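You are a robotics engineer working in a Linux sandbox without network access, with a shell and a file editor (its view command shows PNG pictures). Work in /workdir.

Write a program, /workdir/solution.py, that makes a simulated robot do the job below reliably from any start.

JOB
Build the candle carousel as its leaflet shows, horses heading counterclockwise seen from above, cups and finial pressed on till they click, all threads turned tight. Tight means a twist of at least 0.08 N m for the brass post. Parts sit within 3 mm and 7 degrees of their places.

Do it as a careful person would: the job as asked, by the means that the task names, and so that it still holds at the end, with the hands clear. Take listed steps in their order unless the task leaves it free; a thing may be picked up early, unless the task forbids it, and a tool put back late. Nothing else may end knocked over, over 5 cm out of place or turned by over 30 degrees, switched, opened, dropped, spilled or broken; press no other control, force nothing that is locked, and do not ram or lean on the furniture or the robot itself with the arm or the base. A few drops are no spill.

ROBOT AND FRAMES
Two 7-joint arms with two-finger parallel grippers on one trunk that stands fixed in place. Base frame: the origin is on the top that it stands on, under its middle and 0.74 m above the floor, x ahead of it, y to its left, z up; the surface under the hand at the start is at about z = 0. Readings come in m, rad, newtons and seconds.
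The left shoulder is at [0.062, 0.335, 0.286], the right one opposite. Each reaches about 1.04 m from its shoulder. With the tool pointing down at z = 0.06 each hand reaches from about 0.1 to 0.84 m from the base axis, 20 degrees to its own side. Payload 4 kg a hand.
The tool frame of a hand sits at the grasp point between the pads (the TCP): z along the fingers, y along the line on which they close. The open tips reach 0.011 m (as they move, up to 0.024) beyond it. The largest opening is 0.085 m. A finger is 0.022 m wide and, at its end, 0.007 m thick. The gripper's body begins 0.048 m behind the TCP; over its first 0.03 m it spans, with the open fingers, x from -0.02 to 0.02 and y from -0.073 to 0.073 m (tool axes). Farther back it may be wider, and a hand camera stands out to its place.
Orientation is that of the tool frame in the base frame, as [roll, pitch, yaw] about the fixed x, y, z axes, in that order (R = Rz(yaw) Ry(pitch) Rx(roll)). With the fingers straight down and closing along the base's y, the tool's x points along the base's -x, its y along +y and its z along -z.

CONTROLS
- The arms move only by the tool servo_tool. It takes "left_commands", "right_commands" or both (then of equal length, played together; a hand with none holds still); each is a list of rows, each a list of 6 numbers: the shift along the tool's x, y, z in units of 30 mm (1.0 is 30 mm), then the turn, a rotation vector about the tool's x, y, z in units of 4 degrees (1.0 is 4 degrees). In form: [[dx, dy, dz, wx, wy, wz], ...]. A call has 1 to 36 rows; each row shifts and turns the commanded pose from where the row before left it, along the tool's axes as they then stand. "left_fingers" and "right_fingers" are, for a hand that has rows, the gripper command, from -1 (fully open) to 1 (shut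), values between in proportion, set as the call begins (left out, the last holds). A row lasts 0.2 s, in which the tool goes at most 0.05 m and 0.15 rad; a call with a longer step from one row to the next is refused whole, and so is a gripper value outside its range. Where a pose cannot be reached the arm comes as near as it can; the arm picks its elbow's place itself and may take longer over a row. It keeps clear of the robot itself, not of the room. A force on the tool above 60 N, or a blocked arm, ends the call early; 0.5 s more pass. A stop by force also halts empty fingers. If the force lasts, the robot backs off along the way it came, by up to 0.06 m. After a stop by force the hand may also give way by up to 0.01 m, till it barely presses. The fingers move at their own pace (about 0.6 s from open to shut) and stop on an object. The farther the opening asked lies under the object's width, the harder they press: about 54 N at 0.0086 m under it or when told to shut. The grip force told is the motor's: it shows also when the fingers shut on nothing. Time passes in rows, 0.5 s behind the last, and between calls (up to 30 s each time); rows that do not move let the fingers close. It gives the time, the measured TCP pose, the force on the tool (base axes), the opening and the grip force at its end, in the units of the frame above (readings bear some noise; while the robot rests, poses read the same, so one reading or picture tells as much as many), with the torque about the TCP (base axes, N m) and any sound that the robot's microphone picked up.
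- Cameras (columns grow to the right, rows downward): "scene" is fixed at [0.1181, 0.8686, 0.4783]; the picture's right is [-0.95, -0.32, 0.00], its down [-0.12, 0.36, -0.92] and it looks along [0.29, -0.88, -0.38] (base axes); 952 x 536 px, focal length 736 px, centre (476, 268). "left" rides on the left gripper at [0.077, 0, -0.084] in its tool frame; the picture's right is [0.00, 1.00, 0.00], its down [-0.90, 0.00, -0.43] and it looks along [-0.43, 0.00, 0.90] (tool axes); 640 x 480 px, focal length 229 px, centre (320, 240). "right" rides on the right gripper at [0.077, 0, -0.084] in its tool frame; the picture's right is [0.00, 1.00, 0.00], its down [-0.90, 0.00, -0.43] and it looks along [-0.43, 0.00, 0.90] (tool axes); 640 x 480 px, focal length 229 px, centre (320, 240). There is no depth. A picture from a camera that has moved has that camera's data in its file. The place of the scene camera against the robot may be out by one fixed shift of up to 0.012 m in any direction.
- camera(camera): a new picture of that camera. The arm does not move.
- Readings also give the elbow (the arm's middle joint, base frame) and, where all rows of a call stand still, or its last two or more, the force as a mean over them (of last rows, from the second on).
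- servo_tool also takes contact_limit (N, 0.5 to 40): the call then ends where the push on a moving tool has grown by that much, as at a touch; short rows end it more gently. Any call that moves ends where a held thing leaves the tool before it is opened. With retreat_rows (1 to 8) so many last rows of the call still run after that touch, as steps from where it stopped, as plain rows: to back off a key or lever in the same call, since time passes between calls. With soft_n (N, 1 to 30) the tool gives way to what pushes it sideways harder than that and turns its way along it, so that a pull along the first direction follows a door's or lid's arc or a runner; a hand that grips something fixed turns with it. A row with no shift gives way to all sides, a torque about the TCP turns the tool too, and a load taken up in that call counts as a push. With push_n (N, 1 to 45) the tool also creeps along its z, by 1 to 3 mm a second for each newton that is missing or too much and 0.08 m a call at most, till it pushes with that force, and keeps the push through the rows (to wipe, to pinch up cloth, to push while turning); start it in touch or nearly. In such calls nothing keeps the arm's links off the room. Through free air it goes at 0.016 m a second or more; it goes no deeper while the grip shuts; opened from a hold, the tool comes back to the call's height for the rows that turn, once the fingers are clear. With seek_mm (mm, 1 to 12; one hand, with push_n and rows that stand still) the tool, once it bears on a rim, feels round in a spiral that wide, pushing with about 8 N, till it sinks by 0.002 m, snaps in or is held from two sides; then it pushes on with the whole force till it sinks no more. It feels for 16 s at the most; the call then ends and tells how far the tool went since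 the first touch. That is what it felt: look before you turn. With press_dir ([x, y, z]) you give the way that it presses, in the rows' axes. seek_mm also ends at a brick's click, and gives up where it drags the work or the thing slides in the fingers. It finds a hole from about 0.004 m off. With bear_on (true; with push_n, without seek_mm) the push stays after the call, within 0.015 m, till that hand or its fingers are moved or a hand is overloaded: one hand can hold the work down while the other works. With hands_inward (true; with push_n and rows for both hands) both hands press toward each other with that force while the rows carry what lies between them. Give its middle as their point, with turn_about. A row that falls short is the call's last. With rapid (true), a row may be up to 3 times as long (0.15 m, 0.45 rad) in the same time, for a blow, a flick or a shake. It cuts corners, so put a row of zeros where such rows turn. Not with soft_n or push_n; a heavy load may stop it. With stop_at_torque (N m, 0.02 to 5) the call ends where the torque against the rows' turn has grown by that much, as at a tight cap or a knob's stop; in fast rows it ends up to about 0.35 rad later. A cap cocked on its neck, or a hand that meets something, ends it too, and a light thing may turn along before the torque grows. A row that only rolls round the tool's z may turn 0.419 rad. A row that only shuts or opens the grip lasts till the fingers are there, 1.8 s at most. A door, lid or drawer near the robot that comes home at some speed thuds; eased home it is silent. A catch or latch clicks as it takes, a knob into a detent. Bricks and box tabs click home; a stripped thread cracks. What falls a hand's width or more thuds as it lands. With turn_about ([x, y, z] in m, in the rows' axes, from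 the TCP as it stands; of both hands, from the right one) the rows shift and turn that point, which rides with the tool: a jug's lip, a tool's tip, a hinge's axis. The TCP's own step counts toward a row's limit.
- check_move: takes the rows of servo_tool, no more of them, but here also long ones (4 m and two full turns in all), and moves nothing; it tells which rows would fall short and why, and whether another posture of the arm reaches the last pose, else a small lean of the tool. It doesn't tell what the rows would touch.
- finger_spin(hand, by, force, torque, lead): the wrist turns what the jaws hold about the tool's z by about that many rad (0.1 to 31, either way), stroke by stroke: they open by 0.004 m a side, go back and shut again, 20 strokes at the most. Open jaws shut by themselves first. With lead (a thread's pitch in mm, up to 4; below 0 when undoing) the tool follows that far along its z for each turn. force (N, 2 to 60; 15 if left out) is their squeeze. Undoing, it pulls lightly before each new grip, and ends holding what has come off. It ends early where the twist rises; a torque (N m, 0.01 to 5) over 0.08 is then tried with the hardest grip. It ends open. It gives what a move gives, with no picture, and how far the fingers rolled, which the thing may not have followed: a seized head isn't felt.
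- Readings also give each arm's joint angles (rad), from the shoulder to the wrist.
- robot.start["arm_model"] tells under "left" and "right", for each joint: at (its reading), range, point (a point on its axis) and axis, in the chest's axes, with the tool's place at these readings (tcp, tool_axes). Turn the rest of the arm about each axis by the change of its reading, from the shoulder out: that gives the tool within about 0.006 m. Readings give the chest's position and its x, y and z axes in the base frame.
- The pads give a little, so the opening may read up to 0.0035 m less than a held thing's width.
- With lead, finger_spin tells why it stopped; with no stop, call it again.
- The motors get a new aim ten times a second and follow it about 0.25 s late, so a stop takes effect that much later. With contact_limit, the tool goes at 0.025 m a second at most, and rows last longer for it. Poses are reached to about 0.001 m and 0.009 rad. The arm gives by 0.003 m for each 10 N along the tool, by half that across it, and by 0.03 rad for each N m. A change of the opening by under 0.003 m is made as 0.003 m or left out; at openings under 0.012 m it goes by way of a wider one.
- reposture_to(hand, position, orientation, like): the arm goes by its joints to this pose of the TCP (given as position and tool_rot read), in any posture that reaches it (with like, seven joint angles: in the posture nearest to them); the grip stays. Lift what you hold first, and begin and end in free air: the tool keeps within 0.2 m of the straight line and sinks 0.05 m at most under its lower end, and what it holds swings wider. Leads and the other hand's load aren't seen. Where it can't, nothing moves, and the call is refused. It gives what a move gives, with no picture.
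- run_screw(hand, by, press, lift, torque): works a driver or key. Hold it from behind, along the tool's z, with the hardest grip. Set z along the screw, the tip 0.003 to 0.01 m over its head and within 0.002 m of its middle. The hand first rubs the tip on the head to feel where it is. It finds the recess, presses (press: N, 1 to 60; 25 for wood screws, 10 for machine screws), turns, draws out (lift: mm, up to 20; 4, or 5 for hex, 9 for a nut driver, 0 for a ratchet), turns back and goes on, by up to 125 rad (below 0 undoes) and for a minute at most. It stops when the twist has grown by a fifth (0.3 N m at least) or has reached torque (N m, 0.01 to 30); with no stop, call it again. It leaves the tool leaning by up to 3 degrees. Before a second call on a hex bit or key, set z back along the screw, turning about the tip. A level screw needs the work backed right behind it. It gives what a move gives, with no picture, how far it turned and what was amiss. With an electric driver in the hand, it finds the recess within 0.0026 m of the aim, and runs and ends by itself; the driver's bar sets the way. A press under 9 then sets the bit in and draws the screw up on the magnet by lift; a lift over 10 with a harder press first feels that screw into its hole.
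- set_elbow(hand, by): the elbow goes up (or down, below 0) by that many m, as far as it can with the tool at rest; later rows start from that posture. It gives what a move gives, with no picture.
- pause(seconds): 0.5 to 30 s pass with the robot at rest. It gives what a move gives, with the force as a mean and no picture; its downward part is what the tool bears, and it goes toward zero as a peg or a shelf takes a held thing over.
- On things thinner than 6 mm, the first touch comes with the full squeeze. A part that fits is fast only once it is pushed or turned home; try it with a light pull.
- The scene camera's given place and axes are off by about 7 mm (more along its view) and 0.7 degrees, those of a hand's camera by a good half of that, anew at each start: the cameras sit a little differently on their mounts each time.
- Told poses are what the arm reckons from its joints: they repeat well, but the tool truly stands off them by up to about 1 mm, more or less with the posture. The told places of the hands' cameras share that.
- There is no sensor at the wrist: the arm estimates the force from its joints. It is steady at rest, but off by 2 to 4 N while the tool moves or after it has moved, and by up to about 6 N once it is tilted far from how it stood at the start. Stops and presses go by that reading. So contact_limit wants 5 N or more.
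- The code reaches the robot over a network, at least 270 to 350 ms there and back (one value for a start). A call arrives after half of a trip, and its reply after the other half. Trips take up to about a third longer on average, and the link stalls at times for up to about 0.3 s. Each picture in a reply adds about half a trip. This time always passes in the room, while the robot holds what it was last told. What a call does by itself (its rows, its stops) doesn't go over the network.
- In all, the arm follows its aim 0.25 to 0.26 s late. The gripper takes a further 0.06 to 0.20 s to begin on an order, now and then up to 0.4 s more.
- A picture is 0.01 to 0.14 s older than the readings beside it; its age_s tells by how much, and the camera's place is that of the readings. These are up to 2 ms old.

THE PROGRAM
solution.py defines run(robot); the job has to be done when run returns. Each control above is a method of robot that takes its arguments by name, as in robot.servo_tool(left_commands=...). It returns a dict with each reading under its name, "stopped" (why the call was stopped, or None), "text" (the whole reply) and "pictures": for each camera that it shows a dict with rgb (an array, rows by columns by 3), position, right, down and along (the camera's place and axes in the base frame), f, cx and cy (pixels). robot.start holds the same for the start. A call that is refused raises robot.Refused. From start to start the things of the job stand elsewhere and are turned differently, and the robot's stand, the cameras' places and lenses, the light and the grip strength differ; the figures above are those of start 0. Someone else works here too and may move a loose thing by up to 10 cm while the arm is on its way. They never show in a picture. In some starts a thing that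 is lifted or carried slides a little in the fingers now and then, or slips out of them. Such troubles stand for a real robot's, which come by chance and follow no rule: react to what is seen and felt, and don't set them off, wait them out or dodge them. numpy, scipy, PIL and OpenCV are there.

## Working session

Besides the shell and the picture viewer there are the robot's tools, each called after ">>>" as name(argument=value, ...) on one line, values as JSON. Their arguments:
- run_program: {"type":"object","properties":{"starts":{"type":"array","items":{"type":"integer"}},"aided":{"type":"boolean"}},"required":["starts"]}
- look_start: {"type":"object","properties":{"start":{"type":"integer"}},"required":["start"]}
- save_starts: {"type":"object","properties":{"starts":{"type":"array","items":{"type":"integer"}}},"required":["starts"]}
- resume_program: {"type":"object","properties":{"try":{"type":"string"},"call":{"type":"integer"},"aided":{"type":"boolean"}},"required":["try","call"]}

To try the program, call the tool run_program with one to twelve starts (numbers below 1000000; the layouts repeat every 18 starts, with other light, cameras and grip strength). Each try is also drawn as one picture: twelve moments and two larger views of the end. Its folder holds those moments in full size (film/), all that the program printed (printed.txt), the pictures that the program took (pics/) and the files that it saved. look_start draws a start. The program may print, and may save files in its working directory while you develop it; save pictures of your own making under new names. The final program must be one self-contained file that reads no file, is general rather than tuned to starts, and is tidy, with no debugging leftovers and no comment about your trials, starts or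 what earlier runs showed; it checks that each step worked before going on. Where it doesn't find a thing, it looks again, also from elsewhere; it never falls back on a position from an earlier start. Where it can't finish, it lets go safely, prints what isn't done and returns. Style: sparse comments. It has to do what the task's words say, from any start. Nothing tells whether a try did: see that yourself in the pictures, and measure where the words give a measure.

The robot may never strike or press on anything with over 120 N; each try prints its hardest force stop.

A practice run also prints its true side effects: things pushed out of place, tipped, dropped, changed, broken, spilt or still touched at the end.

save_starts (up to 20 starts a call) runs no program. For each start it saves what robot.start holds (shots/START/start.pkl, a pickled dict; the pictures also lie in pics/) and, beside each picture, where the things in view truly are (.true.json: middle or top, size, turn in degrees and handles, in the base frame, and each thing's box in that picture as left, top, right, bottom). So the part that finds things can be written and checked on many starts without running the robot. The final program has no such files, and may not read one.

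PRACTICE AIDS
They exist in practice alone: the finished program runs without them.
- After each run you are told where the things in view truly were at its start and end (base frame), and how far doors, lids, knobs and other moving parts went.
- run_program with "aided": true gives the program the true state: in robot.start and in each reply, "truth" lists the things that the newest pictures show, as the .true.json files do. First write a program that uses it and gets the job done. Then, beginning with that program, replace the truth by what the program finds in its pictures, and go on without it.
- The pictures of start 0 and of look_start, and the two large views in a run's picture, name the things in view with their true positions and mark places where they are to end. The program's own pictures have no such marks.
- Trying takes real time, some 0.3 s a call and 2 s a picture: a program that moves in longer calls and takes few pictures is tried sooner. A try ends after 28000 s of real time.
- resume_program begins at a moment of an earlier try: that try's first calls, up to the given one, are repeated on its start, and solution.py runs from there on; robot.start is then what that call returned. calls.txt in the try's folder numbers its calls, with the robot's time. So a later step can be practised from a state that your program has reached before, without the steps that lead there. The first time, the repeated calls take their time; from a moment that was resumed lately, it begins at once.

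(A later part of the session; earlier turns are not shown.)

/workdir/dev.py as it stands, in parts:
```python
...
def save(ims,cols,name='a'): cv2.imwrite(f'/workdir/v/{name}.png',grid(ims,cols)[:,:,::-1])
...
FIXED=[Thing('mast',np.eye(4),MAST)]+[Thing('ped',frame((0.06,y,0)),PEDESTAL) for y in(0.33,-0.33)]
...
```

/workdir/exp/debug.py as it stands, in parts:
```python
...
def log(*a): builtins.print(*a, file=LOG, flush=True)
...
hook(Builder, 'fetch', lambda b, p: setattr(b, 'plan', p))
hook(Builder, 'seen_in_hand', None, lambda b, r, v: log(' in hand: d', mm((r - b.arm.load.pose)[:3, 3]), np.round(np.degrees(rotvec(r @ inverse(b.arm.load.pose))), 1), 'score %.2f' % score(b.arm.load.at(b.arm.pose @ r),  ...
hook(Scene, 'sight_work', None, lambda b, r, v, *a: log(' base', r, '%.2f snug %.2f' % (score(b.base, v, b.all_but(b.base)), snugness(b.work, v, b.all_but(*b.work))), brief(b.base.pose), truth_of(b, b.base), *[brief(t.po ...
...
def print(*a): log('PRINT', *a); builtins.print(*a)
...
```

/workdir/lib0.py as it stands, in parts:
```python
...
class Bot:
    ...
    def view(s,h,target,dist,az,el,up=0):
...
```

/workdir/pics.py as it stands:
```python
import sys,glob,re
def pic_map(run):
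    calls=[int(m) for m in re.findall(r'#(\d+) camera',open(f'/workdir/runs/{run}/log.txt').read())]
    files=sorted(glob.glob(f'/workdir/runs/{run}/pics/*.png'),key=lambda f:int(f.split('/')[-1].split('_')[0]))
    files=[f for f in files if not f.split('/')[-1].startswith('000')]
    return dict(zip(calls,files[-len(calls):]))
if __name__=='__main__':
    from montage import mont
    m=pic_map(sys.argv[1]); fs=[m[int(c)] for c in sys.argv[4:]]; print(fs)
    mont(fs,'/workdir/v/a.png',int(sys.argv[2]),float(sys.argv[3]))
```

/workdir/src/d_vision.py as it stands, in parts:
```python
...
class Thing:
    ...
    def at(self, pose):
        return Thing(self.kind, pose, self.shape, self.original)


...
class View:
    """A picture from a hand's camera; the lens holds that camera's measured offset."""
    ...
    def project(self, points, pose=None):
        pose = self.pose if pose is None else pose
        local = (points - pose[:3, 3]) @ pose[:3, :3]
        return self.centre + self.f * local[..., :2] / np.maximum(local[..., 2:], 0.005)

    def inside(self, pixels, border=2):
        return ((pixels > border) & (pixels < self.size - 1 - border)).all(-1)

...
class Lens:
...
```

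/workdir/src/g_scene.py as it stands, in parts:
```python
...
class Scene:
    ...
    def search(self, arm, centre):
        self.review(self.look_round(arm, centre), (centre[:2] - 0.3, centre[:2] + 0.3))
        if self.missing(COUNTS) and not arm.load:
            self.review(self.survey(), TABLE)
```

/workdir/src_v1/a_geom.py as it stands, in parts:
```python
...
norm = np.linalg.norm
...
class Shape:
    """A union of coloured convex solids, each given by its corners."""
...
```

```bash
cd /workdir; grep -h -A1 -E "^ (plan|place tilt)|in hand" runs/020_start{19,22}/log.txt | grep -E "plan|in hand" | sed 's/  */ /g; s/TRUTH/T/; s/in hand://' | cut -c1-150 | head -70
```

```text
 plan left charge 0.27 part [102.7 -77.9 0. ] yaw 0.0 lean 0.0 tilts 0/0 cam 0.0 w 0.0208
  d [ 0.8 -0.4 -1.3] [ 0. -0.7 -0. ] score 0.73 T [102. -77. 13.] z [0.0, 0.026] yaw -82.0 tilt 0 (mine [100.6 -77. 13. ])
  d [-1.8 -0.4 0.3] [-0. -3.6 0. ] score 0.74 T [393. 111. 57.] z [0.044, 0.07] yaw -112.0 tilt 0 (mine [391. 111.3 56.9])
 plan left charge 0.27 part [ 98.6 -185.1 0. ] yaw 0.0 lean 0.0 tilts 0/0 cam 0.0 w 0.0208
  d [ 1.1 -0.5 -1.2] [ 0. -1.2 0. ] score 0.71 T [236. 23. 13.] z [0.0, 0.026] yaw 121.0 tilt 0 (mine [ 97.3 -185.4 13. ])
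  d [0.3 0.1 0.4] [-0. 0.7 0. ] score 0.71 T [393. 110. 35.] z [0.022, 0.048] yaw -108.0 tilt 0 (mine [392. 229.9 55.3])
 plan right charge 0.27 part [ 73.5 127. 0. ] yaw 0.0 lean 0.0 tilts 0/0 cam 0.0 w 0.0208
  d [ 0.8 0.2 -0.5] [-0. 0.4 -0. ] score 0.70 T [ 74. 126. 13.] z [0.0, 0.026] yaw 52.0 tilt 0 (mine [ 73. 124.6 13. ])
  d [ 2.4 0.6 -0.7] [-0. 0.7 0. ] score 0.67 T [275. 230. 59.] z [0.045, 0.072] yaw -84.0 tilt 0 (mine [273.6 231.3 58. ])
 plan right charge 0.27 part [235.7 23.2 0. ] yaw 0.0 lean 0.0 tilts 0/0 cam 0.0 w 0.0208
  d [ 1.4 0.9 -1.6] [-0. -1.3 0. ] score 0.66 T [236. 23. 13.] z [0.0, 0.026] yaw 120.0 tilt 0 (mine [235. 22.4 13. ])
  d [ 0.1 0.5 -0.6] [-0. 0.2 -0. ] score 0.73 T [273. 109. 58.] z [0.045, 0.071] yaw -180.0 tilt 0 (mine [272.7 108.1 57.5])
 plan left charge 0.00 part [426.4 501.9 0. ] yaw 0.0 lean 0.0 tilts 0/0 cam 0.0 w 0.0118
  d [-3.3 -0.2 0.8] [ 0. -0.9 0. ] score 0.79 T [426. 503. 86.] z [0.0, 0.172] yaw -1.0 tilt 0 (mine [427.2 502.5 86. ])
  d [-5. 1.3 1.9] [-0. -0.6 -0. ] score 0.82 T [334. 169. 133.] z [0.047, 0.219] yaw -151.0 tilt 0 (mine [332.2 167.4 133.2])
 plan right charge 2.68 part [309.5 394.8 0. ] yaw 43.0 lean 0.0 tilts 20/20 cam 0.3 w 0.019
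  d [-0.2 0.2 -1. ] [ 0. -0.2 -0. ] score 0.89 T [309. 395. 67.] z [0.0, 0.134] yaw -77.0 tilt 0 (mine [308.8 393.9 67. ])
  d [ 0.6 0.5 -0.9] [ 0. -0.3 -0. ] score 0.88 T [338. 171. 277.] z [0.209, 0.344] yaw -154.0 tilt 0 (mine [337.4 170.9 276.6])
 plan right charge 6.12 part [ 82.9 250.2 0. ] yaw 172.1 lean 0.0 tilts 40/40 cam 0.6 w 0.012
  d [-3.7 -0.7 -0. ] [-0. -5. -0.] score 0.67 T [ 85. 249. 29.] z [0.0, 0.057] yaw 172.0 tilt 0 (mine [ 84.7 249.3 28.5])
  d [-2.8 0.2 -0.4] [ 0. -3.1 0. ] score 0.69 T [377. 166. 91.] z [0.062, 0.12] yaw 85.0 tilt 0 (mine [376.8 165.9 90. ])
 plan left charge 6.22 part [309.4 603. -0. ] yaw 154.9 lean 0.0 tilts 30/30 cam -0.5 w 0.012
  d [ 0.7 -0.3 -1. ] [0. 2.2 0. ] score 0.41 T [309. 603. 29.] z [0.0, 0.057] yaw 155.0 tilt 1 (mine [308.4 603.2 28.5])
 plan left charge 6.22 part [322.6 597.2 0. ] yaw 153.9 lean 0.0 tilts 30/30 cam -0.5 w 0.012
  d [ 0.7 -0.2 -0.8] [-0. 1.6 -0. ] score 0.39 T [323. 597. 29.] z [0.0, 0.057] yaw 154.0 tilt 0 (mine [321.4 597.6 28.5])
  d [-0.6 -0.2 0.5] [-0. -1.5 0. ] score 0.36 T [381. 541. 43.] z [0.014, 0.072] yaw -149.0 tilt 0 (mine [379.9 539.9 42.6])
 plan left charge 6.22 part [380.7 540.1 0. ] yaw -149.8 lean 0.1 tilts 30/30 cam -0.5 w 0.012
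  d [-1.1 -0.1 0.5] [ 0. -1.6 0. ] score 0.20 T [382. 541. 29.] z [0.0, 0.057] yaw -149.0 tilt 1 (mine [381. 540.4 28.5])
  d [-1.1 -0.3 0.1] [ 0. -3.2 -0. ] score 0.23 T [320. 205. 91.] z [0.062, 0.119] yaw -153.0 tilt 1 (mine [318.6 204.4 90.4])
 plan left charge 7.59 part [224.9 528. 0. ] yaw -9.8 lean 0.0 tilts 40/40 cam -0.6 w 0.012
  d [-0.8 -0.6 0.7] [ 0. -0.5 -0. ] score 0.46 T [225. 529. 29.] z [0.0, 0.057] yaw -9.0 tilt 1 (mine [225.2 527.9 28.5])
  d [-1.7 0.8 0.2] [-0. -1.3 0. ] score 0.47 T [479. 640. 44.] z [0.015, 0.072] yaw 180.0 tilt 1 (mine [478. 639.8 42.7])
 plan left charge 7.58 part [479.6 639.6 0. ] yaw 179.9 lean 0.1 tilts 40/40 cam -0.6 w 0.012
  d [-0.3 0.5 0.1] [-0. -0.6 -0. ] score 0.38 T [480. 641. 29.] z [0.0, 0.057] yaw 179.0 tilt 0 (mine [479.6 640.4 28.5])
  d [-0.2 0.4 0.4] [-0. 0.6 0. ] score 0.44 T [480. 640. 43.] z [0.014, 0.072] yaw 179.0 tilt 0 (mine [479.7 639.8 42.8])
 plan left charge 7.59 part [480.8 639.9 0.1] yaw -180.0 lean 0.3 tilts 40/40 cam -0.6 w 0.012
  d [-0. 0.7 0.1] [-0. 1. -0.] score 0.44 T [481. 641. 29.] z [0.0, 0.057] yaw 179.0 tilt 1 (mine [480.2 640.2 28.6])
 plan right charge 0.85 part [ 67.3 140.3 0. ] yaw 0.0 lean 0.0 tilts 0/0 cam 0.0 w 0.0208
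 plan right charge 0.89 part [136.9 181.7 0. ] yaw 0.0 lean 0.0 tilts 0/0 cam 0.0 w 0.0208
  d [-0.5 0.7 -1.4] [ 0. -1.9 -0. ] score 0.60 T [134. 180. 13.] z [0.0, 0.026] yaw 21.0 tilt 0 (mine [135.7 180.1 13. ])
  d [-0.5 0.1 1.2] [-0. 1. 0.] score 0.75 T [273. 311. 55.] z [0.042, 0.068] yaw 95.0 tilt 0 (mine [273.8 311.5 56.4])
 plan left charge 1.50 part [218.1 94.8 0. ] yaw 0.0 lean 0.0 tilts 0/0 cam 0.0 w 0.0208
  d [ 0.1 0. -0.5] [-0. 0.8 -0. ] score 0.72 T [218. 94. 13.] z [0.0, 0.026] yaw 129.0 tilt 0 (mine [218.1 94.5 13. ])
  d [-0.9 -0.2 -1.4] [-0. 0.6 0. ] score 0.71 T [392. 429. 59.] z [0.046, 0.072] yaw -51.0 tilt 0 (mine [391.9 427.7 58.5])
 plan right charge 2.44 part [158.5 260. 0. ] yaw 0.0 lean 0.0 tilts 20/20 cam 0.3 w 0.0208
  d [-1.3 -0.4 0.4] [ 0. -1.5 -0. ] score 0.66 T [157. 259. 13.] z [0.0, 0.026] yaw 173.0 tilt 0 (mine [157.5 258.5 13. ])
  d [-1.8 -0.1 1. ] [ 0. -1.1 -0. ] score 0.76 T [394. 314. 58.] z [0.044, 0.071] yaw 140.0 tilt 1 (mine [394.1 312.2 57.4])
 plan right charge 3.72 part [ 28.6 176.5 0. ] yaw 0.0 lean 0.0 tilts 30/30 cam 0.5 w 0.0208
  d [-2. 0.3 1.9] [ 0. 2.8 -0. ] score 0.81 T [ 27. 176. 13.] z [0.0, 0.026] yaw -155.0 tilt 0 (mine [ 27.7 176.1 13. ])
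  d [-3.8 0.3 3.2] [ 0. 1.8 -0. ] score 0.91 T [272. 315. 35.] z [0.022, 0.048] yaw 88.0 tilt 0 (mine [277.4 432.9 57.1])
 plan left charge 0.37 part [504.6 670.1 0. ] yaw 0.0 lean 0.0 tilts 0/0 cam 0.0 w 0.0118
  d [-2.7 -0.5 2. ] [-0. 0. 0.] score 0.77 T [504. 670. 86.] z [0.0, 0.172] yaw 5.0 tilt 0 (mine [505.1 670.1 86. ])
  d [-6.2 -0.4 2.9] [ 0. -0.2 0. ] score 0.80 T [336. 371. 134.] z [0.048, 0.22] yaw -116.0 tilt 0 (mine [335.8 369.3 133.7])
 plan left charge 2.67 part [151.4 569.2 0. ] yaw -57.4 lean 0.0 tilts 10/10 cam 0.2 w 0.019
  d [ 0. -0.7 -0.8] [ 0. -0.6 0. ] score 0.87 T [151. 569. 67.] z [0.0, 0.134] yaw -57.0 tilt 0 (mine [151.4 568.8 67. ])
  d [-0. -0.1 -0.3] [ 0. -0.2 0. ] score 0.93 T [340. 376. 276.] z [0.209, 0.344] yaw 126.0 tilt 0 (mine [340. 376.1 276.6])
 plan left charge 6.28 part [344.3 796.2 0. ] yaw 156.9 lean 0.0 tilts 30/30 cam -0.5 w 0.012
  d [-0.8 -0.2 0.5] [ 0. -0.6 -0. ] score 0.32 T [344. 796. 29.] z [0.0, 0.058] yaw 158.0 tilt 1 (mine [344. 796.8 28.5])
  d [-0. 0.3 -0.2] [-0. 1.3 0. ] score 0.50 T [305. 393. 91.] z [0.062, 0.12] yaw -114.0 tilt 1 (mine [304.3 392.4 90.5])
 plan left charge 6.91 part [280. 710.4 0. ] yaw 23.9 lean 0.0 tilts 30/30 cam -0.5 w 0.012
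  d [ 0.7 -0.2 -0.5] [0. 1.9 0. ] score 0.34 T [279. 709. 29.] z [0.0, 0.057] yaw 25.0 tilt 0 (mine [281. 710.2 28.5])
 plan left charge 8.69 part [646.7 703.9 0. ] yaw -171.0 lean 0.0 tilts 40/40 cam -0.6 w 0.012
  d [ 1. 0.1 -0.8] [-0. 3. -0.] score 0.48 T [645. 704. 29.] z [0.0, 0.057] yaw -170.0 tilt 0 (mine [646. 703.8 28.5])
  d [ 0.4 -0.5 -0.6] [ 0. -0.5 0. ] score 0.21 T [345. 339. 91.] z [0.062, 0.12] yaw 7.0 tilt 1 (mine [344.9 339. 90.1])
```

```bash
cd /workdir; cat > stats.py <<'E'
import re,sys,numpy as np
num=r'(-?[\d.]+)'
for run in sys.argv[1:]:
    kind=None; out=[]; n=0
    for l in open(f'runs/{run}/log.txt'):
        if l.startswith('=='): kind=l.split()[1]; n=0; out.append('\n '+kind[:4])
        m=re.search(r'TRUTH \[([^\]]*)\].*?\(mine \[([^\]]*)\]',l)
        d=np.array(m[1].split(),float)-np.array(m[2].split(),float) if m else None
        f=lambda d:'?' if d is None or abs(d).max()>25 else '%.0f,%.0f,%.0f'%tuple(d+0.0)
        if l.startswith(' plan'): out.append(l.split()[1][0]+re.search(r'tilts (\S+)',l)[1])
        if l.startswith(' hover'): out.append('hov'+' '.join(re.findall(r' (-?\d\.\d\d)',l.split('TRUTH')[0])))
        if l.startswith(' in hand'):
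            n+=1
            if n>1: out.append('hand '+f(d))
        if l.startswith(' base'): out.append('B%s %s'%(re.search(r'snug (\S+)',l)[1],f(d).rsplit(',',1)[0]))
        if 'seek' in l: out.append('SEEK')
        if 'snap' in l: out.append('snap'+re.search(r'push_n=(\d+)|$',l)[0][7:])
        if l.startswith(' placed'): out.append('pl '+' '.join(re.findall(r' (-?\d\.\d\d)',l.split('TRUTH')[0])))
        if l.startswith(' set down'): out.append('SETDOWN')
        if l.startswith('PRINT'): out.append('!!'+l[6:].strip().replace('Trouble: ','')[:40])
    print(run,' | '.join(out).replace('| \n','\n'))
E
python3 stats.py 020_start23 020_start27
```

```text
020_start23 
 cup | l0/0 | hov0.87 0.87 | B0.68 0,-1 | hand ? | snap35 | B0.74 0,-1 | pl 0.89 1.00 0.76 
 cup | l0/0 | hov0.86 0.84 | B0.80 1,-1 | hand 0,-2,0 | snap25 | B0.81 1,-1 | pl 0.91 1.00 0.82 
 cup | l10/10 | hov0.84 0.78 | B0.81 0,-1 | hand -0,-0,0 | snap25 | B0.83 1,-1 | pl 0.91 1.00 0.83 
 cup | l10/10 | hov0.84 0.86 | B0.79 1,-1 | hand 0,-1,-0 | snap35 | B0.80 1,-1 | pl 0.86 1.00 0.84 
 post | l0/0 | hov0.80 0.74 | !!the post slipped out | B0.73 1,-0 
 post | l0/0 | hov0.86 0.80 | B0.86 1,-0 | hand 0,-1,-0 | B0.82 0,-1 | pl 0.68 1.00 0.65 
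 turn | l0/0 | hov0.91 0.96 | B0.90 -1,-1 | hand -1,-0,-0 | B0.84 -0,-1 | pl 0.87 0.96 0.93 
 hors | l30/30 | hov0.68 0.69 0.01 | B0.85 -1,-2 | hand 0,-0,1 | B0.82 -0,-1 | pl 0.77 1.00 0.61 
 hors | r30/30 | hov0.70 0.71 0.05 | B0.76 -2,-0 | hand -0,-0,1 | SEEK | B0.81 -1,-0 | pl 0.77 1.00 0.63 
 hors | r40/40 | hov0.81 0.74 0.37 | B0.77 -0,-0 | hand 0,-0,-2 | SEEK | B0.59 -1,-0 | pl 0.53 0.89 0.48 
 cand | l0/0 | hov0.79 0.74 | B0.47 1,-1 | hand 0,-2,1 | B0.53 1,-1 | pl 0.83 0.86 0.61 
 cand | r0/0 | hov0.82 0.71 | B0.59 -1,-1 | hand -0,-1,1 | B0.64 -1,-1 | pl 0.73 0.87 0.60 
 cand | r10/10 | hov0.86 0.78 | B0.53 -1,-2 | hand -0,-2,1 | B0.56 -1,-2 | pl 0.77 0.89 0.62 
 cand | l20/20 | hov0.81 0.66 | B0.55 1,-1 | hand -0,-0,0 | B0.58 1,-1 | pl 0.82 0.92 0.45 
 cano | l0/0 | hov0.77 0.84 | B0.73 0,-1 | hand -1,-1,-0 | B0.81 0,-1 | pl 0.66 0.91 0.81 
 fan | r0/0 | hov0.75 0.93 | B0.83 -1,-1 | hand -1,0,0 | SEEK | B0.31 -1,-0 | pl 0.29 0.88 0.12 
 fini | r48/40 | hov0.88 0.88 | B0.29 -1,1 | !!the base is not where it was | B0.29 -1,-0 | B0.04 ? | B0.04 ? 
 fini | B0.04 ? | !!the base is not where it was | B0.04 ? | B0.11 -1,-1 | B0.32 -1,-0 
 fini | B0.27 -1,1 | !!the base is not where it was | B0.30 -1,-0 | B0.07 -2,-14 | B0.31 -1,-0 
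 fini | SETDOWN 
 fini | l0/0 | hov0.90 0.84 | B0.31 -0,-1 | !!the base is not where it was | B0.30 -0,-1 | B0.04 ? | B0.04 ? 
 fini | B0.05 ? | !!the base is not where it was | B0.03 ? | B0.32 0,-0 | B0.30 0,-0 
 fini | B0.32 0,-1 | !!the base is not where it was | SETDOWN | !!Not done: finial
020_start27 
 cup | l0/0 | hov0.85 0.80 | B0.77 0,-0 | hand 1,2,-0 | snap35 | B0.85 1,0 | pl 0.91 1.00 0.83 
 cup | r0/0 | hov0.80 0.87 | B0.79 -1,0 | hand 1,0,1 | SEEK | snap25 | B0.89 -1,0 | pl 0.92 1.00 0.84 
 cup | l10/10 | hov0.88 0.86 | B0.88 1,-0 | hand -0,-0,-0 | snap35 | B0.87 0,-1 | pl 0.89 1.00 0.69 
 cup | l10/10 | hov0.85 0.79 | B0.70 0,-1 | hand ? | snap25 | B0.73 0,-1 | pl 0.85 1.00 0.73 
 post | l0/0 | hov0.85 0.80 | B0.87 -0,-1 | hand -0,0,0 | B0.88 0,-0 | pl 0.71 1.00 0.74 
 turn | r20/20 | hov0.86 0.96 | B0.86 -0,-0 | hand -0,0,-0 | B0.91 -0,0 | pl 0.85 0.83 0.93 
 hors | l30/30 | hov0.58 0.68 0.51 | B0.78 1,0 | hand 2,-0,1 | B0.79 1,-0 | pl 0.45 0.92 0.55 
 hors | l40/40 | hov0.56 0.58 0.21 | B0.80 1,0 | hand 0,1,0 | B0.78 1,0 | pl 0.77 0.90 0.58 
 hors | r60/60 | hov0.65 0.62 0.17 | hand 0,2,1 | SETDOWN 
 hors | r30/30 | hov0.53 0.58 -0.00 | B0.83 -1,0 | hand -0,0,1 | B0.83 -0,0 | pl 0.50 0.92 0.62 
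 cand | l0/0 | hov0.80 0.77 | B0.66 0,-0 | hand 0,-1,1 | B0.74 0,-0 | pl 0.80 0.86 0.63 
 cand | r0/0 | hov0.80 0.71 | B0.60 -0,0 | hand 0,0,1 | B0.70 -0,0 | pl 0.80 0.86 0.64 
 cand | l10/10 | hov0.83 0.79 | B0.76 1,-0 | hand 1,0,1 | B0.79 1,0 | pl 0.76 0.88 0.60 
 cand | l30/30 | hov0.86 0.64 | B0.73 1,0 | hand 0,1,1 | B0.73 1,0 | pl 0.70 0.96 0.33 
 cano | l0/0 | hov0.81 0.86 | B0.86 1,-0 | hand -1,1,2 | B0.63 1,0 | pl 0.56 0.90 0.39 
 fan | r0/0 | hov0.78 0.96 | B0.58 -0,0 | hand 0,-0,-0 | B0.83 -0,0 | pl 0.80 0.92 0.94 
 fini | r12/12 | hov0.87 0.87 | hand -0,0,1 | SETDOWN 
 fini | l48/40 | hov0.85 0.82 | B0.84 0,-0 | hand 1,-0,1 | snap25 | B0.85 1,-0 | pl 0.76 1.00 0.74 | !!The carousel is built.
```

```bash
cd /workdir; cat > replay.py <<'E'
from dev import *
import json
from pics import pic_map
def looks(run):
    """look records of a run with views and things rebuilt"""
    L=pickle.load(open(f'/workdir/runs/{run}/looks.pkl','rb')); m=pic_map(run)
    S=pickle.load(open(sorted(glob.glob(f'/workdir/runs/{run}/state*.pkl'))[0],'rb'))
    fixed=FIXED+[Thing('leaflet',p,Shape([('paper',c)],1)) for p,c in S['leaflets']]
    for e in L: e['file']=m.get(e['n']); e['fixed']=fixed; e['S']=S
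    return {e['n']:e for e in L}
def build(e):
    pic=json.load(open(e['file'][:-4]+'.json')); pic['rgb']=cv2.imread(e['file'])[:,:,::-1]
    lens=Lens(e['mount']); lens.offset=e['S']['lenses'][e['side']=='right'][1]
    things=[Thing(k,p) for k,p,_ in e['things']]
    for t,(_,_,pl) in zip(things,e['things']): t.placed=pl
    load=e['load'] and things[e['load'][0]].at(e['tool']@e['load'][1])
    return View(pic,lens,e['opening'],load),things
def crop(view,c,zoom=3,size=300):
    p=view.project(np.array(c,float)); A=np.array([[zoom,0,size/2-zoom*p[0]],[0,zoom,size/2-zoom*p[1]]])
    return cv2.warpAffine((255*np.clip(view.rgb/255,0,1)**.75).astype(np.uint8),A,(size,size),flags=cv2.INTER_CUBIC)
E
cat runs/020_start19/pics/$(ls runs/020_start19/pics | grep json | tail -1) | head -c 600; echo
python3 - <<'E'
from replay import *
ims=[]
for run,c,n0 in (('020_start19',(.227,.602,.02),310),('020_start22',(.421,.629,.007),257)):
    L=looks(run); E=[e for n,e in L.items() if n>n0]
    E=sorted(E,key=lambda e:norm((e['tool']@e['mount'])[:3,3]-c))
    seen=[]
    for e in E:
        if any(norm(e['tool']-s)<.1 for s in seen): continue
        v,_=build(e)
        if v.inside(v.project(np.array(c)),20): ims.append(crop(v,c)); seen.append(e['tool']); print(e['n'],end=' ')
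        if len(seen)==5: break
    print([(t['name'],t['centre'],t['tilt'],t['size']) for t in E[0]['truth'] if 'horse' in t['name']])
save(ims,5)
E
grep review runs/020_start22/log.txt | tail -1 | cut -c1-600
```

```text
{"position": [0.3679, -0.7603, 0.354], "right": [-0.6444, -0.7647, -0.0004], "down": [-0.6902, 0.5814, 0.4308], "along": [-0.3291, 0.2779, -0.9024], "f": 228.6, "cx": 320.0, "cy": 240.0, "age_s": 0.126}
366 318 386 460 506 [('carousel horse', [0.227, 0.602, 0.02], 83, [0.046, 0.014, 0.057]), ('carousel horse', [0.322, 0.206, 0.069], 0, [0.046, 0.014, 0.057]), ('carousel horse', [0.378, 0.167, 0.069], 0, [0.046, 0.014, 0.057])]
311 303 259 265 [('carousel horse', [0.304, 0.391, 0.069], 0, [0.046, 0.014, 0.057]), ('carousel horse', [0.645, 0.704, 0.029], 0, [0.046, 0.014, 0.057]), ('carousel horse', [0.421, 0.629, 0.007], 91, [0.046, 0.014, 0.057])]
 review [('base', [0.34, 0.376], 0), ('block', [0.296, 0.135], 0), ('fan', [0.434, 0.145], 0), ('canopy', [0.484, 0.55], 0), ('candle', [0.118, 0.408], 0), ('candle', [0.223, 0.223], 0), ('candle', [0.247, 0.036], 0), ('candle', [0.153, 0.315], 0), ('finial', [0.475, 0.667], 88), ('horse', [0.449, 0.623], 91)] missing {}
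```

View /workdir/v/a.png

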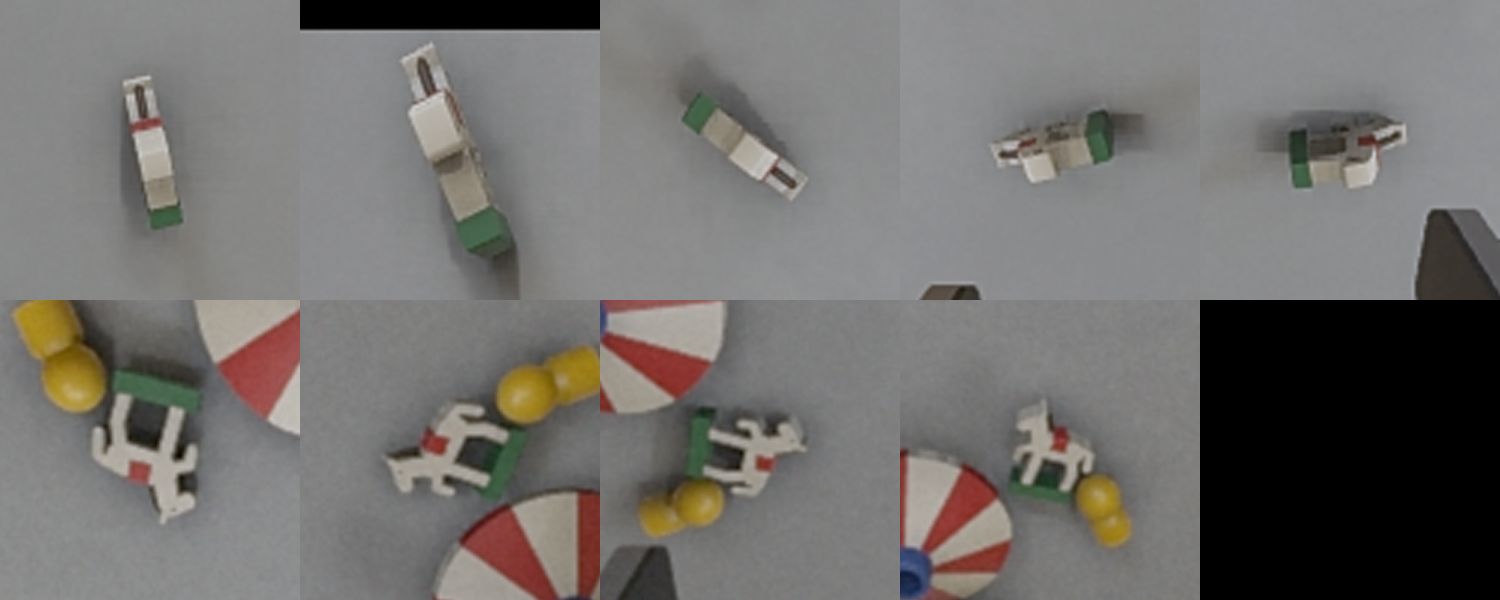

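```bash
cd /workdir; python3 stats.py 020_start19 020_start22 | cut -c1-150; grep -E "^ base|^==|finge " runs/020_start22/log.txt | sed 's/  */ /g' | sed -E 's/TRUTH \[[^]]*\] z \[[^]]*\]//g; s/\(mine[^)]*\)//g' | cut -c1-150 | head -24; awk '/set down/{n++} n==2' runs/020_start19/log.txt | head -22 | sed 's/  */ /g' | cut -c1-240
```

```text
020_start19 
 cup | l0/0 | hov0.87 0.84 | B0.70 1,-1 | hand 2,-0,0 | snap35 | B0.86 1,-0 | pl 0.88 1.00 0.88 
 cup | l0/0 | hov0.80 0.74 | B0.78 1,-0 | hand ? | snap25 | B0.83 1,-1 | pl 0.90 1.00 0.84 
 cup | r0/0 | hov0.86 0.86 | B0.83 1,1 | hand 1,-1,1 | snap25 | B0.88 1,1 | pl 0.82 1.00 0.87 
 cup | r0/0 | hov0.81 0.87 | B0.88 0,1 | hand 0,1,0 | snap35 | B0.93 1,1 | pl 0.84 1.00 0.88 
 post | l0/0 | hov0.87 0.81 | B0.88 1,-0 | hand 2,2,-0 | SEEK | B0.87 1,-0 | pl 0.71 1.00 0.75 
 turn | r20/20 | hov0.88 0.95 | B0.88 1,1 | hand 1,0,0 | B0.95 0,1 | pl 0.85 0.83 0.95 
 hors | r40/40 | hov0.61 0.66 -0.02 | B0.78 1,2 | hand 0,0,1 | B0.82 0,2 | pl 0.65 1.00 0.61 
 hors | l30/30 | hov0.60 0.63 0.54 | !!the horse slipped out | B0.74 1,0 
 hors | l30/30 | hov0.61 0.61 0.54 | hand 1,1,0 | SETDOWN 
 hors | l30/30 | hov0.55 0.55 0.39 | B0.80 0,0 | hand 1,1,1 | B0.80 1,0 | pl 0.47 0.92 0.56 
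 hors | l40/40 | hov0.77 0.69 0.32 | hand 1,0,1 | SETDOWN 
 hors | l40/40 | hov0.78 0.73 0.36 | hand 0,0,0 | SETDOWN 
 hors | l40/40 | hov0.77 0.73 0.38 | !!the horse slipped out | B0.61 1,-0 | B0.80 0,0 
 hors | !!a horse is missing | B0.71 1,0 | B0.81 1,-0 
 hors | !!a horse is missing | B0.72 0,0 | B0.79 1,0 
 hors | !!a horse is missing | B0.70 1,0 | B0.84 1,-0 
 hors | !!a horse is missing | B0.72 1,0 | B0.81 1,-1 
 hors | !!a horse is missing | !!Not done: horse, candle, canopy, fan, fi
020_start22 
 cup | r0/0 | hov0.84 0.86 | !!the cup is not in the fingers | B0.67 -2,-1 
 cup | r0/0 | hov0.77 0.86 | B0.74 -0,1 | hand -1,-0,-1 | snap35 | B0.78 -0,1 | pl 0.83 1.00 0.85 
 cup | l0/0 | hov0.85 0.68 | B0.77 -1,-1 | hand 0,1,0 | SEEK | snap35 | B0.82 -1,-0 | pl 0.84 1.00 0.84 
 cup | r20/20 | hov0.87 0.82 | B0.82 -0,1 | hand -0,2,1 | SEEK | snap35 | B0.84 -1,1 | pl 0.86 1.00 0.86 
 cup | r30/30 | hov0.91 0.77 | B0.84 -1,1 | hand ? | snap25 | B0.88 -1,1 | pl 0.89 1.00 0.86 
 post | l0/0 | hov0.87 0.80 | B0.86 -2,0 | hand 0,2,0 | SEEK | B0.84 -1,-1 | pl 0.75 1.00 0.70 
 turn | l10/10 | hov0.86 0.95 | B0.91 -1,-1 | hand 0,-0,-1 | B0.91 -1,0 | pl 0.90 0.96 0.95 
 hors | l30/30 | hov0.62 0.62 0.62 | B0.89 -1,0 | hand 1,1,0 | B0.87 -1,-0 | pl 0.64 0.92 0.62 
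 hors | l30/30 | hov0.71 0.63 0.54 | !!the horse slipped out | B0.84 -1,-0 
 hors | l40/40 | hov0.74 0.73 0.38 | B0.79 -0,0 | hand 0,0,1 | SEEK | B0.75 -1,0 | pl 0.66 0.89 0.53 
 hors | !!there is no way to get a horse to its pl | B0.83 -1,-0 
 hors | !!there is no way to get a horse to its pl | B0.82 -1,-0 
 hors | !!there is no way to get a horse to its pl | B0.83 -1,-0 
 hors | !!there is no way to get a horse to its pl | B0.83 -1,-0 
 hors | !!there is no way to get a horse to its pl | B0.83 -1,-0 
 hors | !!there is no way to get a horse to its pl | !!Not done: horse, candle, canopy, fan, fi
== cup state75 real 203
 base True 0.84 snug 0.67 [334.7 370.7 0. ] yaw -0.5 lean 0.0  yaw -90.0 tilt 0 
== cup state95 real 273
 base True 0.87 snug 0.74 [333.3 369.2 0. ] yaw 0.2 lean 0.0  yaw -90.0 tilt 0 
 base True 0.90 snug 0.78 [333.4 368.4 0. ] yaw 0.3 lean 0.0  yaw -90.0 tilt 0 
== cup state116 real 322
 base True 0.87 snug 0.77 [333.8 369.7 0. ] yaw 0.2 lean 0.0  yaw -90.0 tilt 0 
 base True 0.84 snug 0.82 [334.7 371.5 0. ] yaw 0.0 lean 0.0  yaw -90.0 tilt 0 
== cup state139 real 387
 base True 0.82 snug 0.82 [334.3 370. 0. ] yaw 0.1 lean 0.0  yaw -90.0 tilt 0 
 base True 0.79 snug 0.84 [334.9 370.2 0. ] yaw -2.5 lean 0.0  yaw -93.0 tilt 0 
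== cup state161 real 478
 base True 0.71 snug 0.84 [334.9 370.3 0. ] yaw -2.8 lean 0.0  yaw -93.0 tilt 0 
 base True 0.75 snug 0.88 [334.9 370.6 0. ] yaw -3.0 lean 0.0  yaw -93.0 tilt 0 
== post state182 real 530
 base True 0.86 snug 0.86 [335.5 371.8 0. ] yaw -2.6 lean 0.0  yaw -93.0 tilt 0 
 #201 finge by=12 force=20 torque=0.13 lead=1 t583 [337.4 374. 165. ] F [ 0. -0. 0.] w18.9 {'fingers rolled': 12.008, 'strokes': 6}
 #202 finge by=12 force=20 torque=0.13 lead=1 t623 [338.8 375.3 163.3] F [-0. 0. -1.] w18.9 the twist at the wrist rose to the torque asked for {'fing
 base True 0.81 snug 0.84 [339.9 376. 0. ] yaw -10.0 lean 0.0  yaw -100.0 tilt 0 
== turntable state207 real 680
 base True 0.77 snug 0.91 [339.9 375.6 0. ] yaw -10.0 lean 0.0  yaw -100.0 tilt 0 
 base True 0.74 snug 0.91 [340. 376. 0.] yaw -9.9 lean 0.0  yaw -100.0 tilt 0  [339.9 376.2 36. ] yaw 125.3 lean 0.0 yaw 126.0 tilt 0 
== horse state229 real 741
 base True 0.81 snug 0.89 [339.7 376. 0. ] yaw -9.9 lean 0.0  yaw -100.0 tilt 0  [339.9 375.9 36. ] yaw 126.8 lean 0.0 yaw 126.0 tilt 0 
 set down [479.6 639.6 0. ] yaw 179.9 lean 0.1
 #283 servo left=27 t776 [309.2 581.3 355.2] F [ 2. -1. -1.] w19.6 
== horse state283 real 856
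 plan left charge 7.58 part [479.6 639.6 0. ] yaw 179.9 lean 0.1 tilts 40/40 cam -0.6 w 0.012
 #285 servo left=27 fingers=0.341 t783 [462.3 639.8 105.9] F [ 0. -2. 1.] w28.3 
 #286 camera left
 #287 servo left=9 contact_limit=9 t786 [463.8 640.7 54.7] F [ 1. -3. 2.] w28.3 
 hover score 0.78 snug 0.73 flipped 0.36 TRUTH [480. 640. 29.] z [0.0, 0.057] yaw 180.0 tilt 0 (mine [479.6 640.5 28.5])
 #288 servo left=2 t788 [461.9 640. 51. ] F [ 0. -3. 2.] w28.3 
 #289 servo left=3 fingers=0.92 t789 [462. 640.1 51.3] F [ 0. -3. 2.] w12.0 
 #290 camera left
 in hand: d [-0.3 0.5 0.1] [-0. -0.6 -0. ] score 0.38 TRUTH [480. 641. 29.] z [0.0, 0.057] yaw 179.0 tilt 0 (mine [479.6 640.4 28.5])
 #291 servo left=5 t792 [461.7 640.6 106.2] F [ 0. -2. -1.] w12.0 
 fetched [480. 640.5 0. ] yaw 179.5 lean 0.1 TRUTH [480. 641. 29.] z [0.0, 0.057] yaw 179.0 tilt 0 (mine [479.6 640.5 28.5])
 #293 servo left=6 t795 [462. 639.5 65.5] F [ 0. -2. 1.] w12.0 
 #294 camera left
 in hand: d [-0.2 0.4 0.4] [-0. 0.6 0. ] score 0.44 TRUTH [480. 640. 43.] z [0.014, 0.072] yaw 179.0 tilt 0 (mine [479.7 639.8 42.8])
 #295 servo left=9 contact_limit=5 t798 [462.6 639.7 50.9] F [ 0. -3. 2.] w12.0 stopped in row 9 (left hand): the force on the tool changed by as much 
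 #296 servo left=3 fingers=0.553 t800 [462.8 639.6 50.9] F [ 0. -3. 1.] w19.6 
 #297 servo left=5 t802 [462.3 640. 106.1] F [ 2. -3. -2.] w19.6 
```

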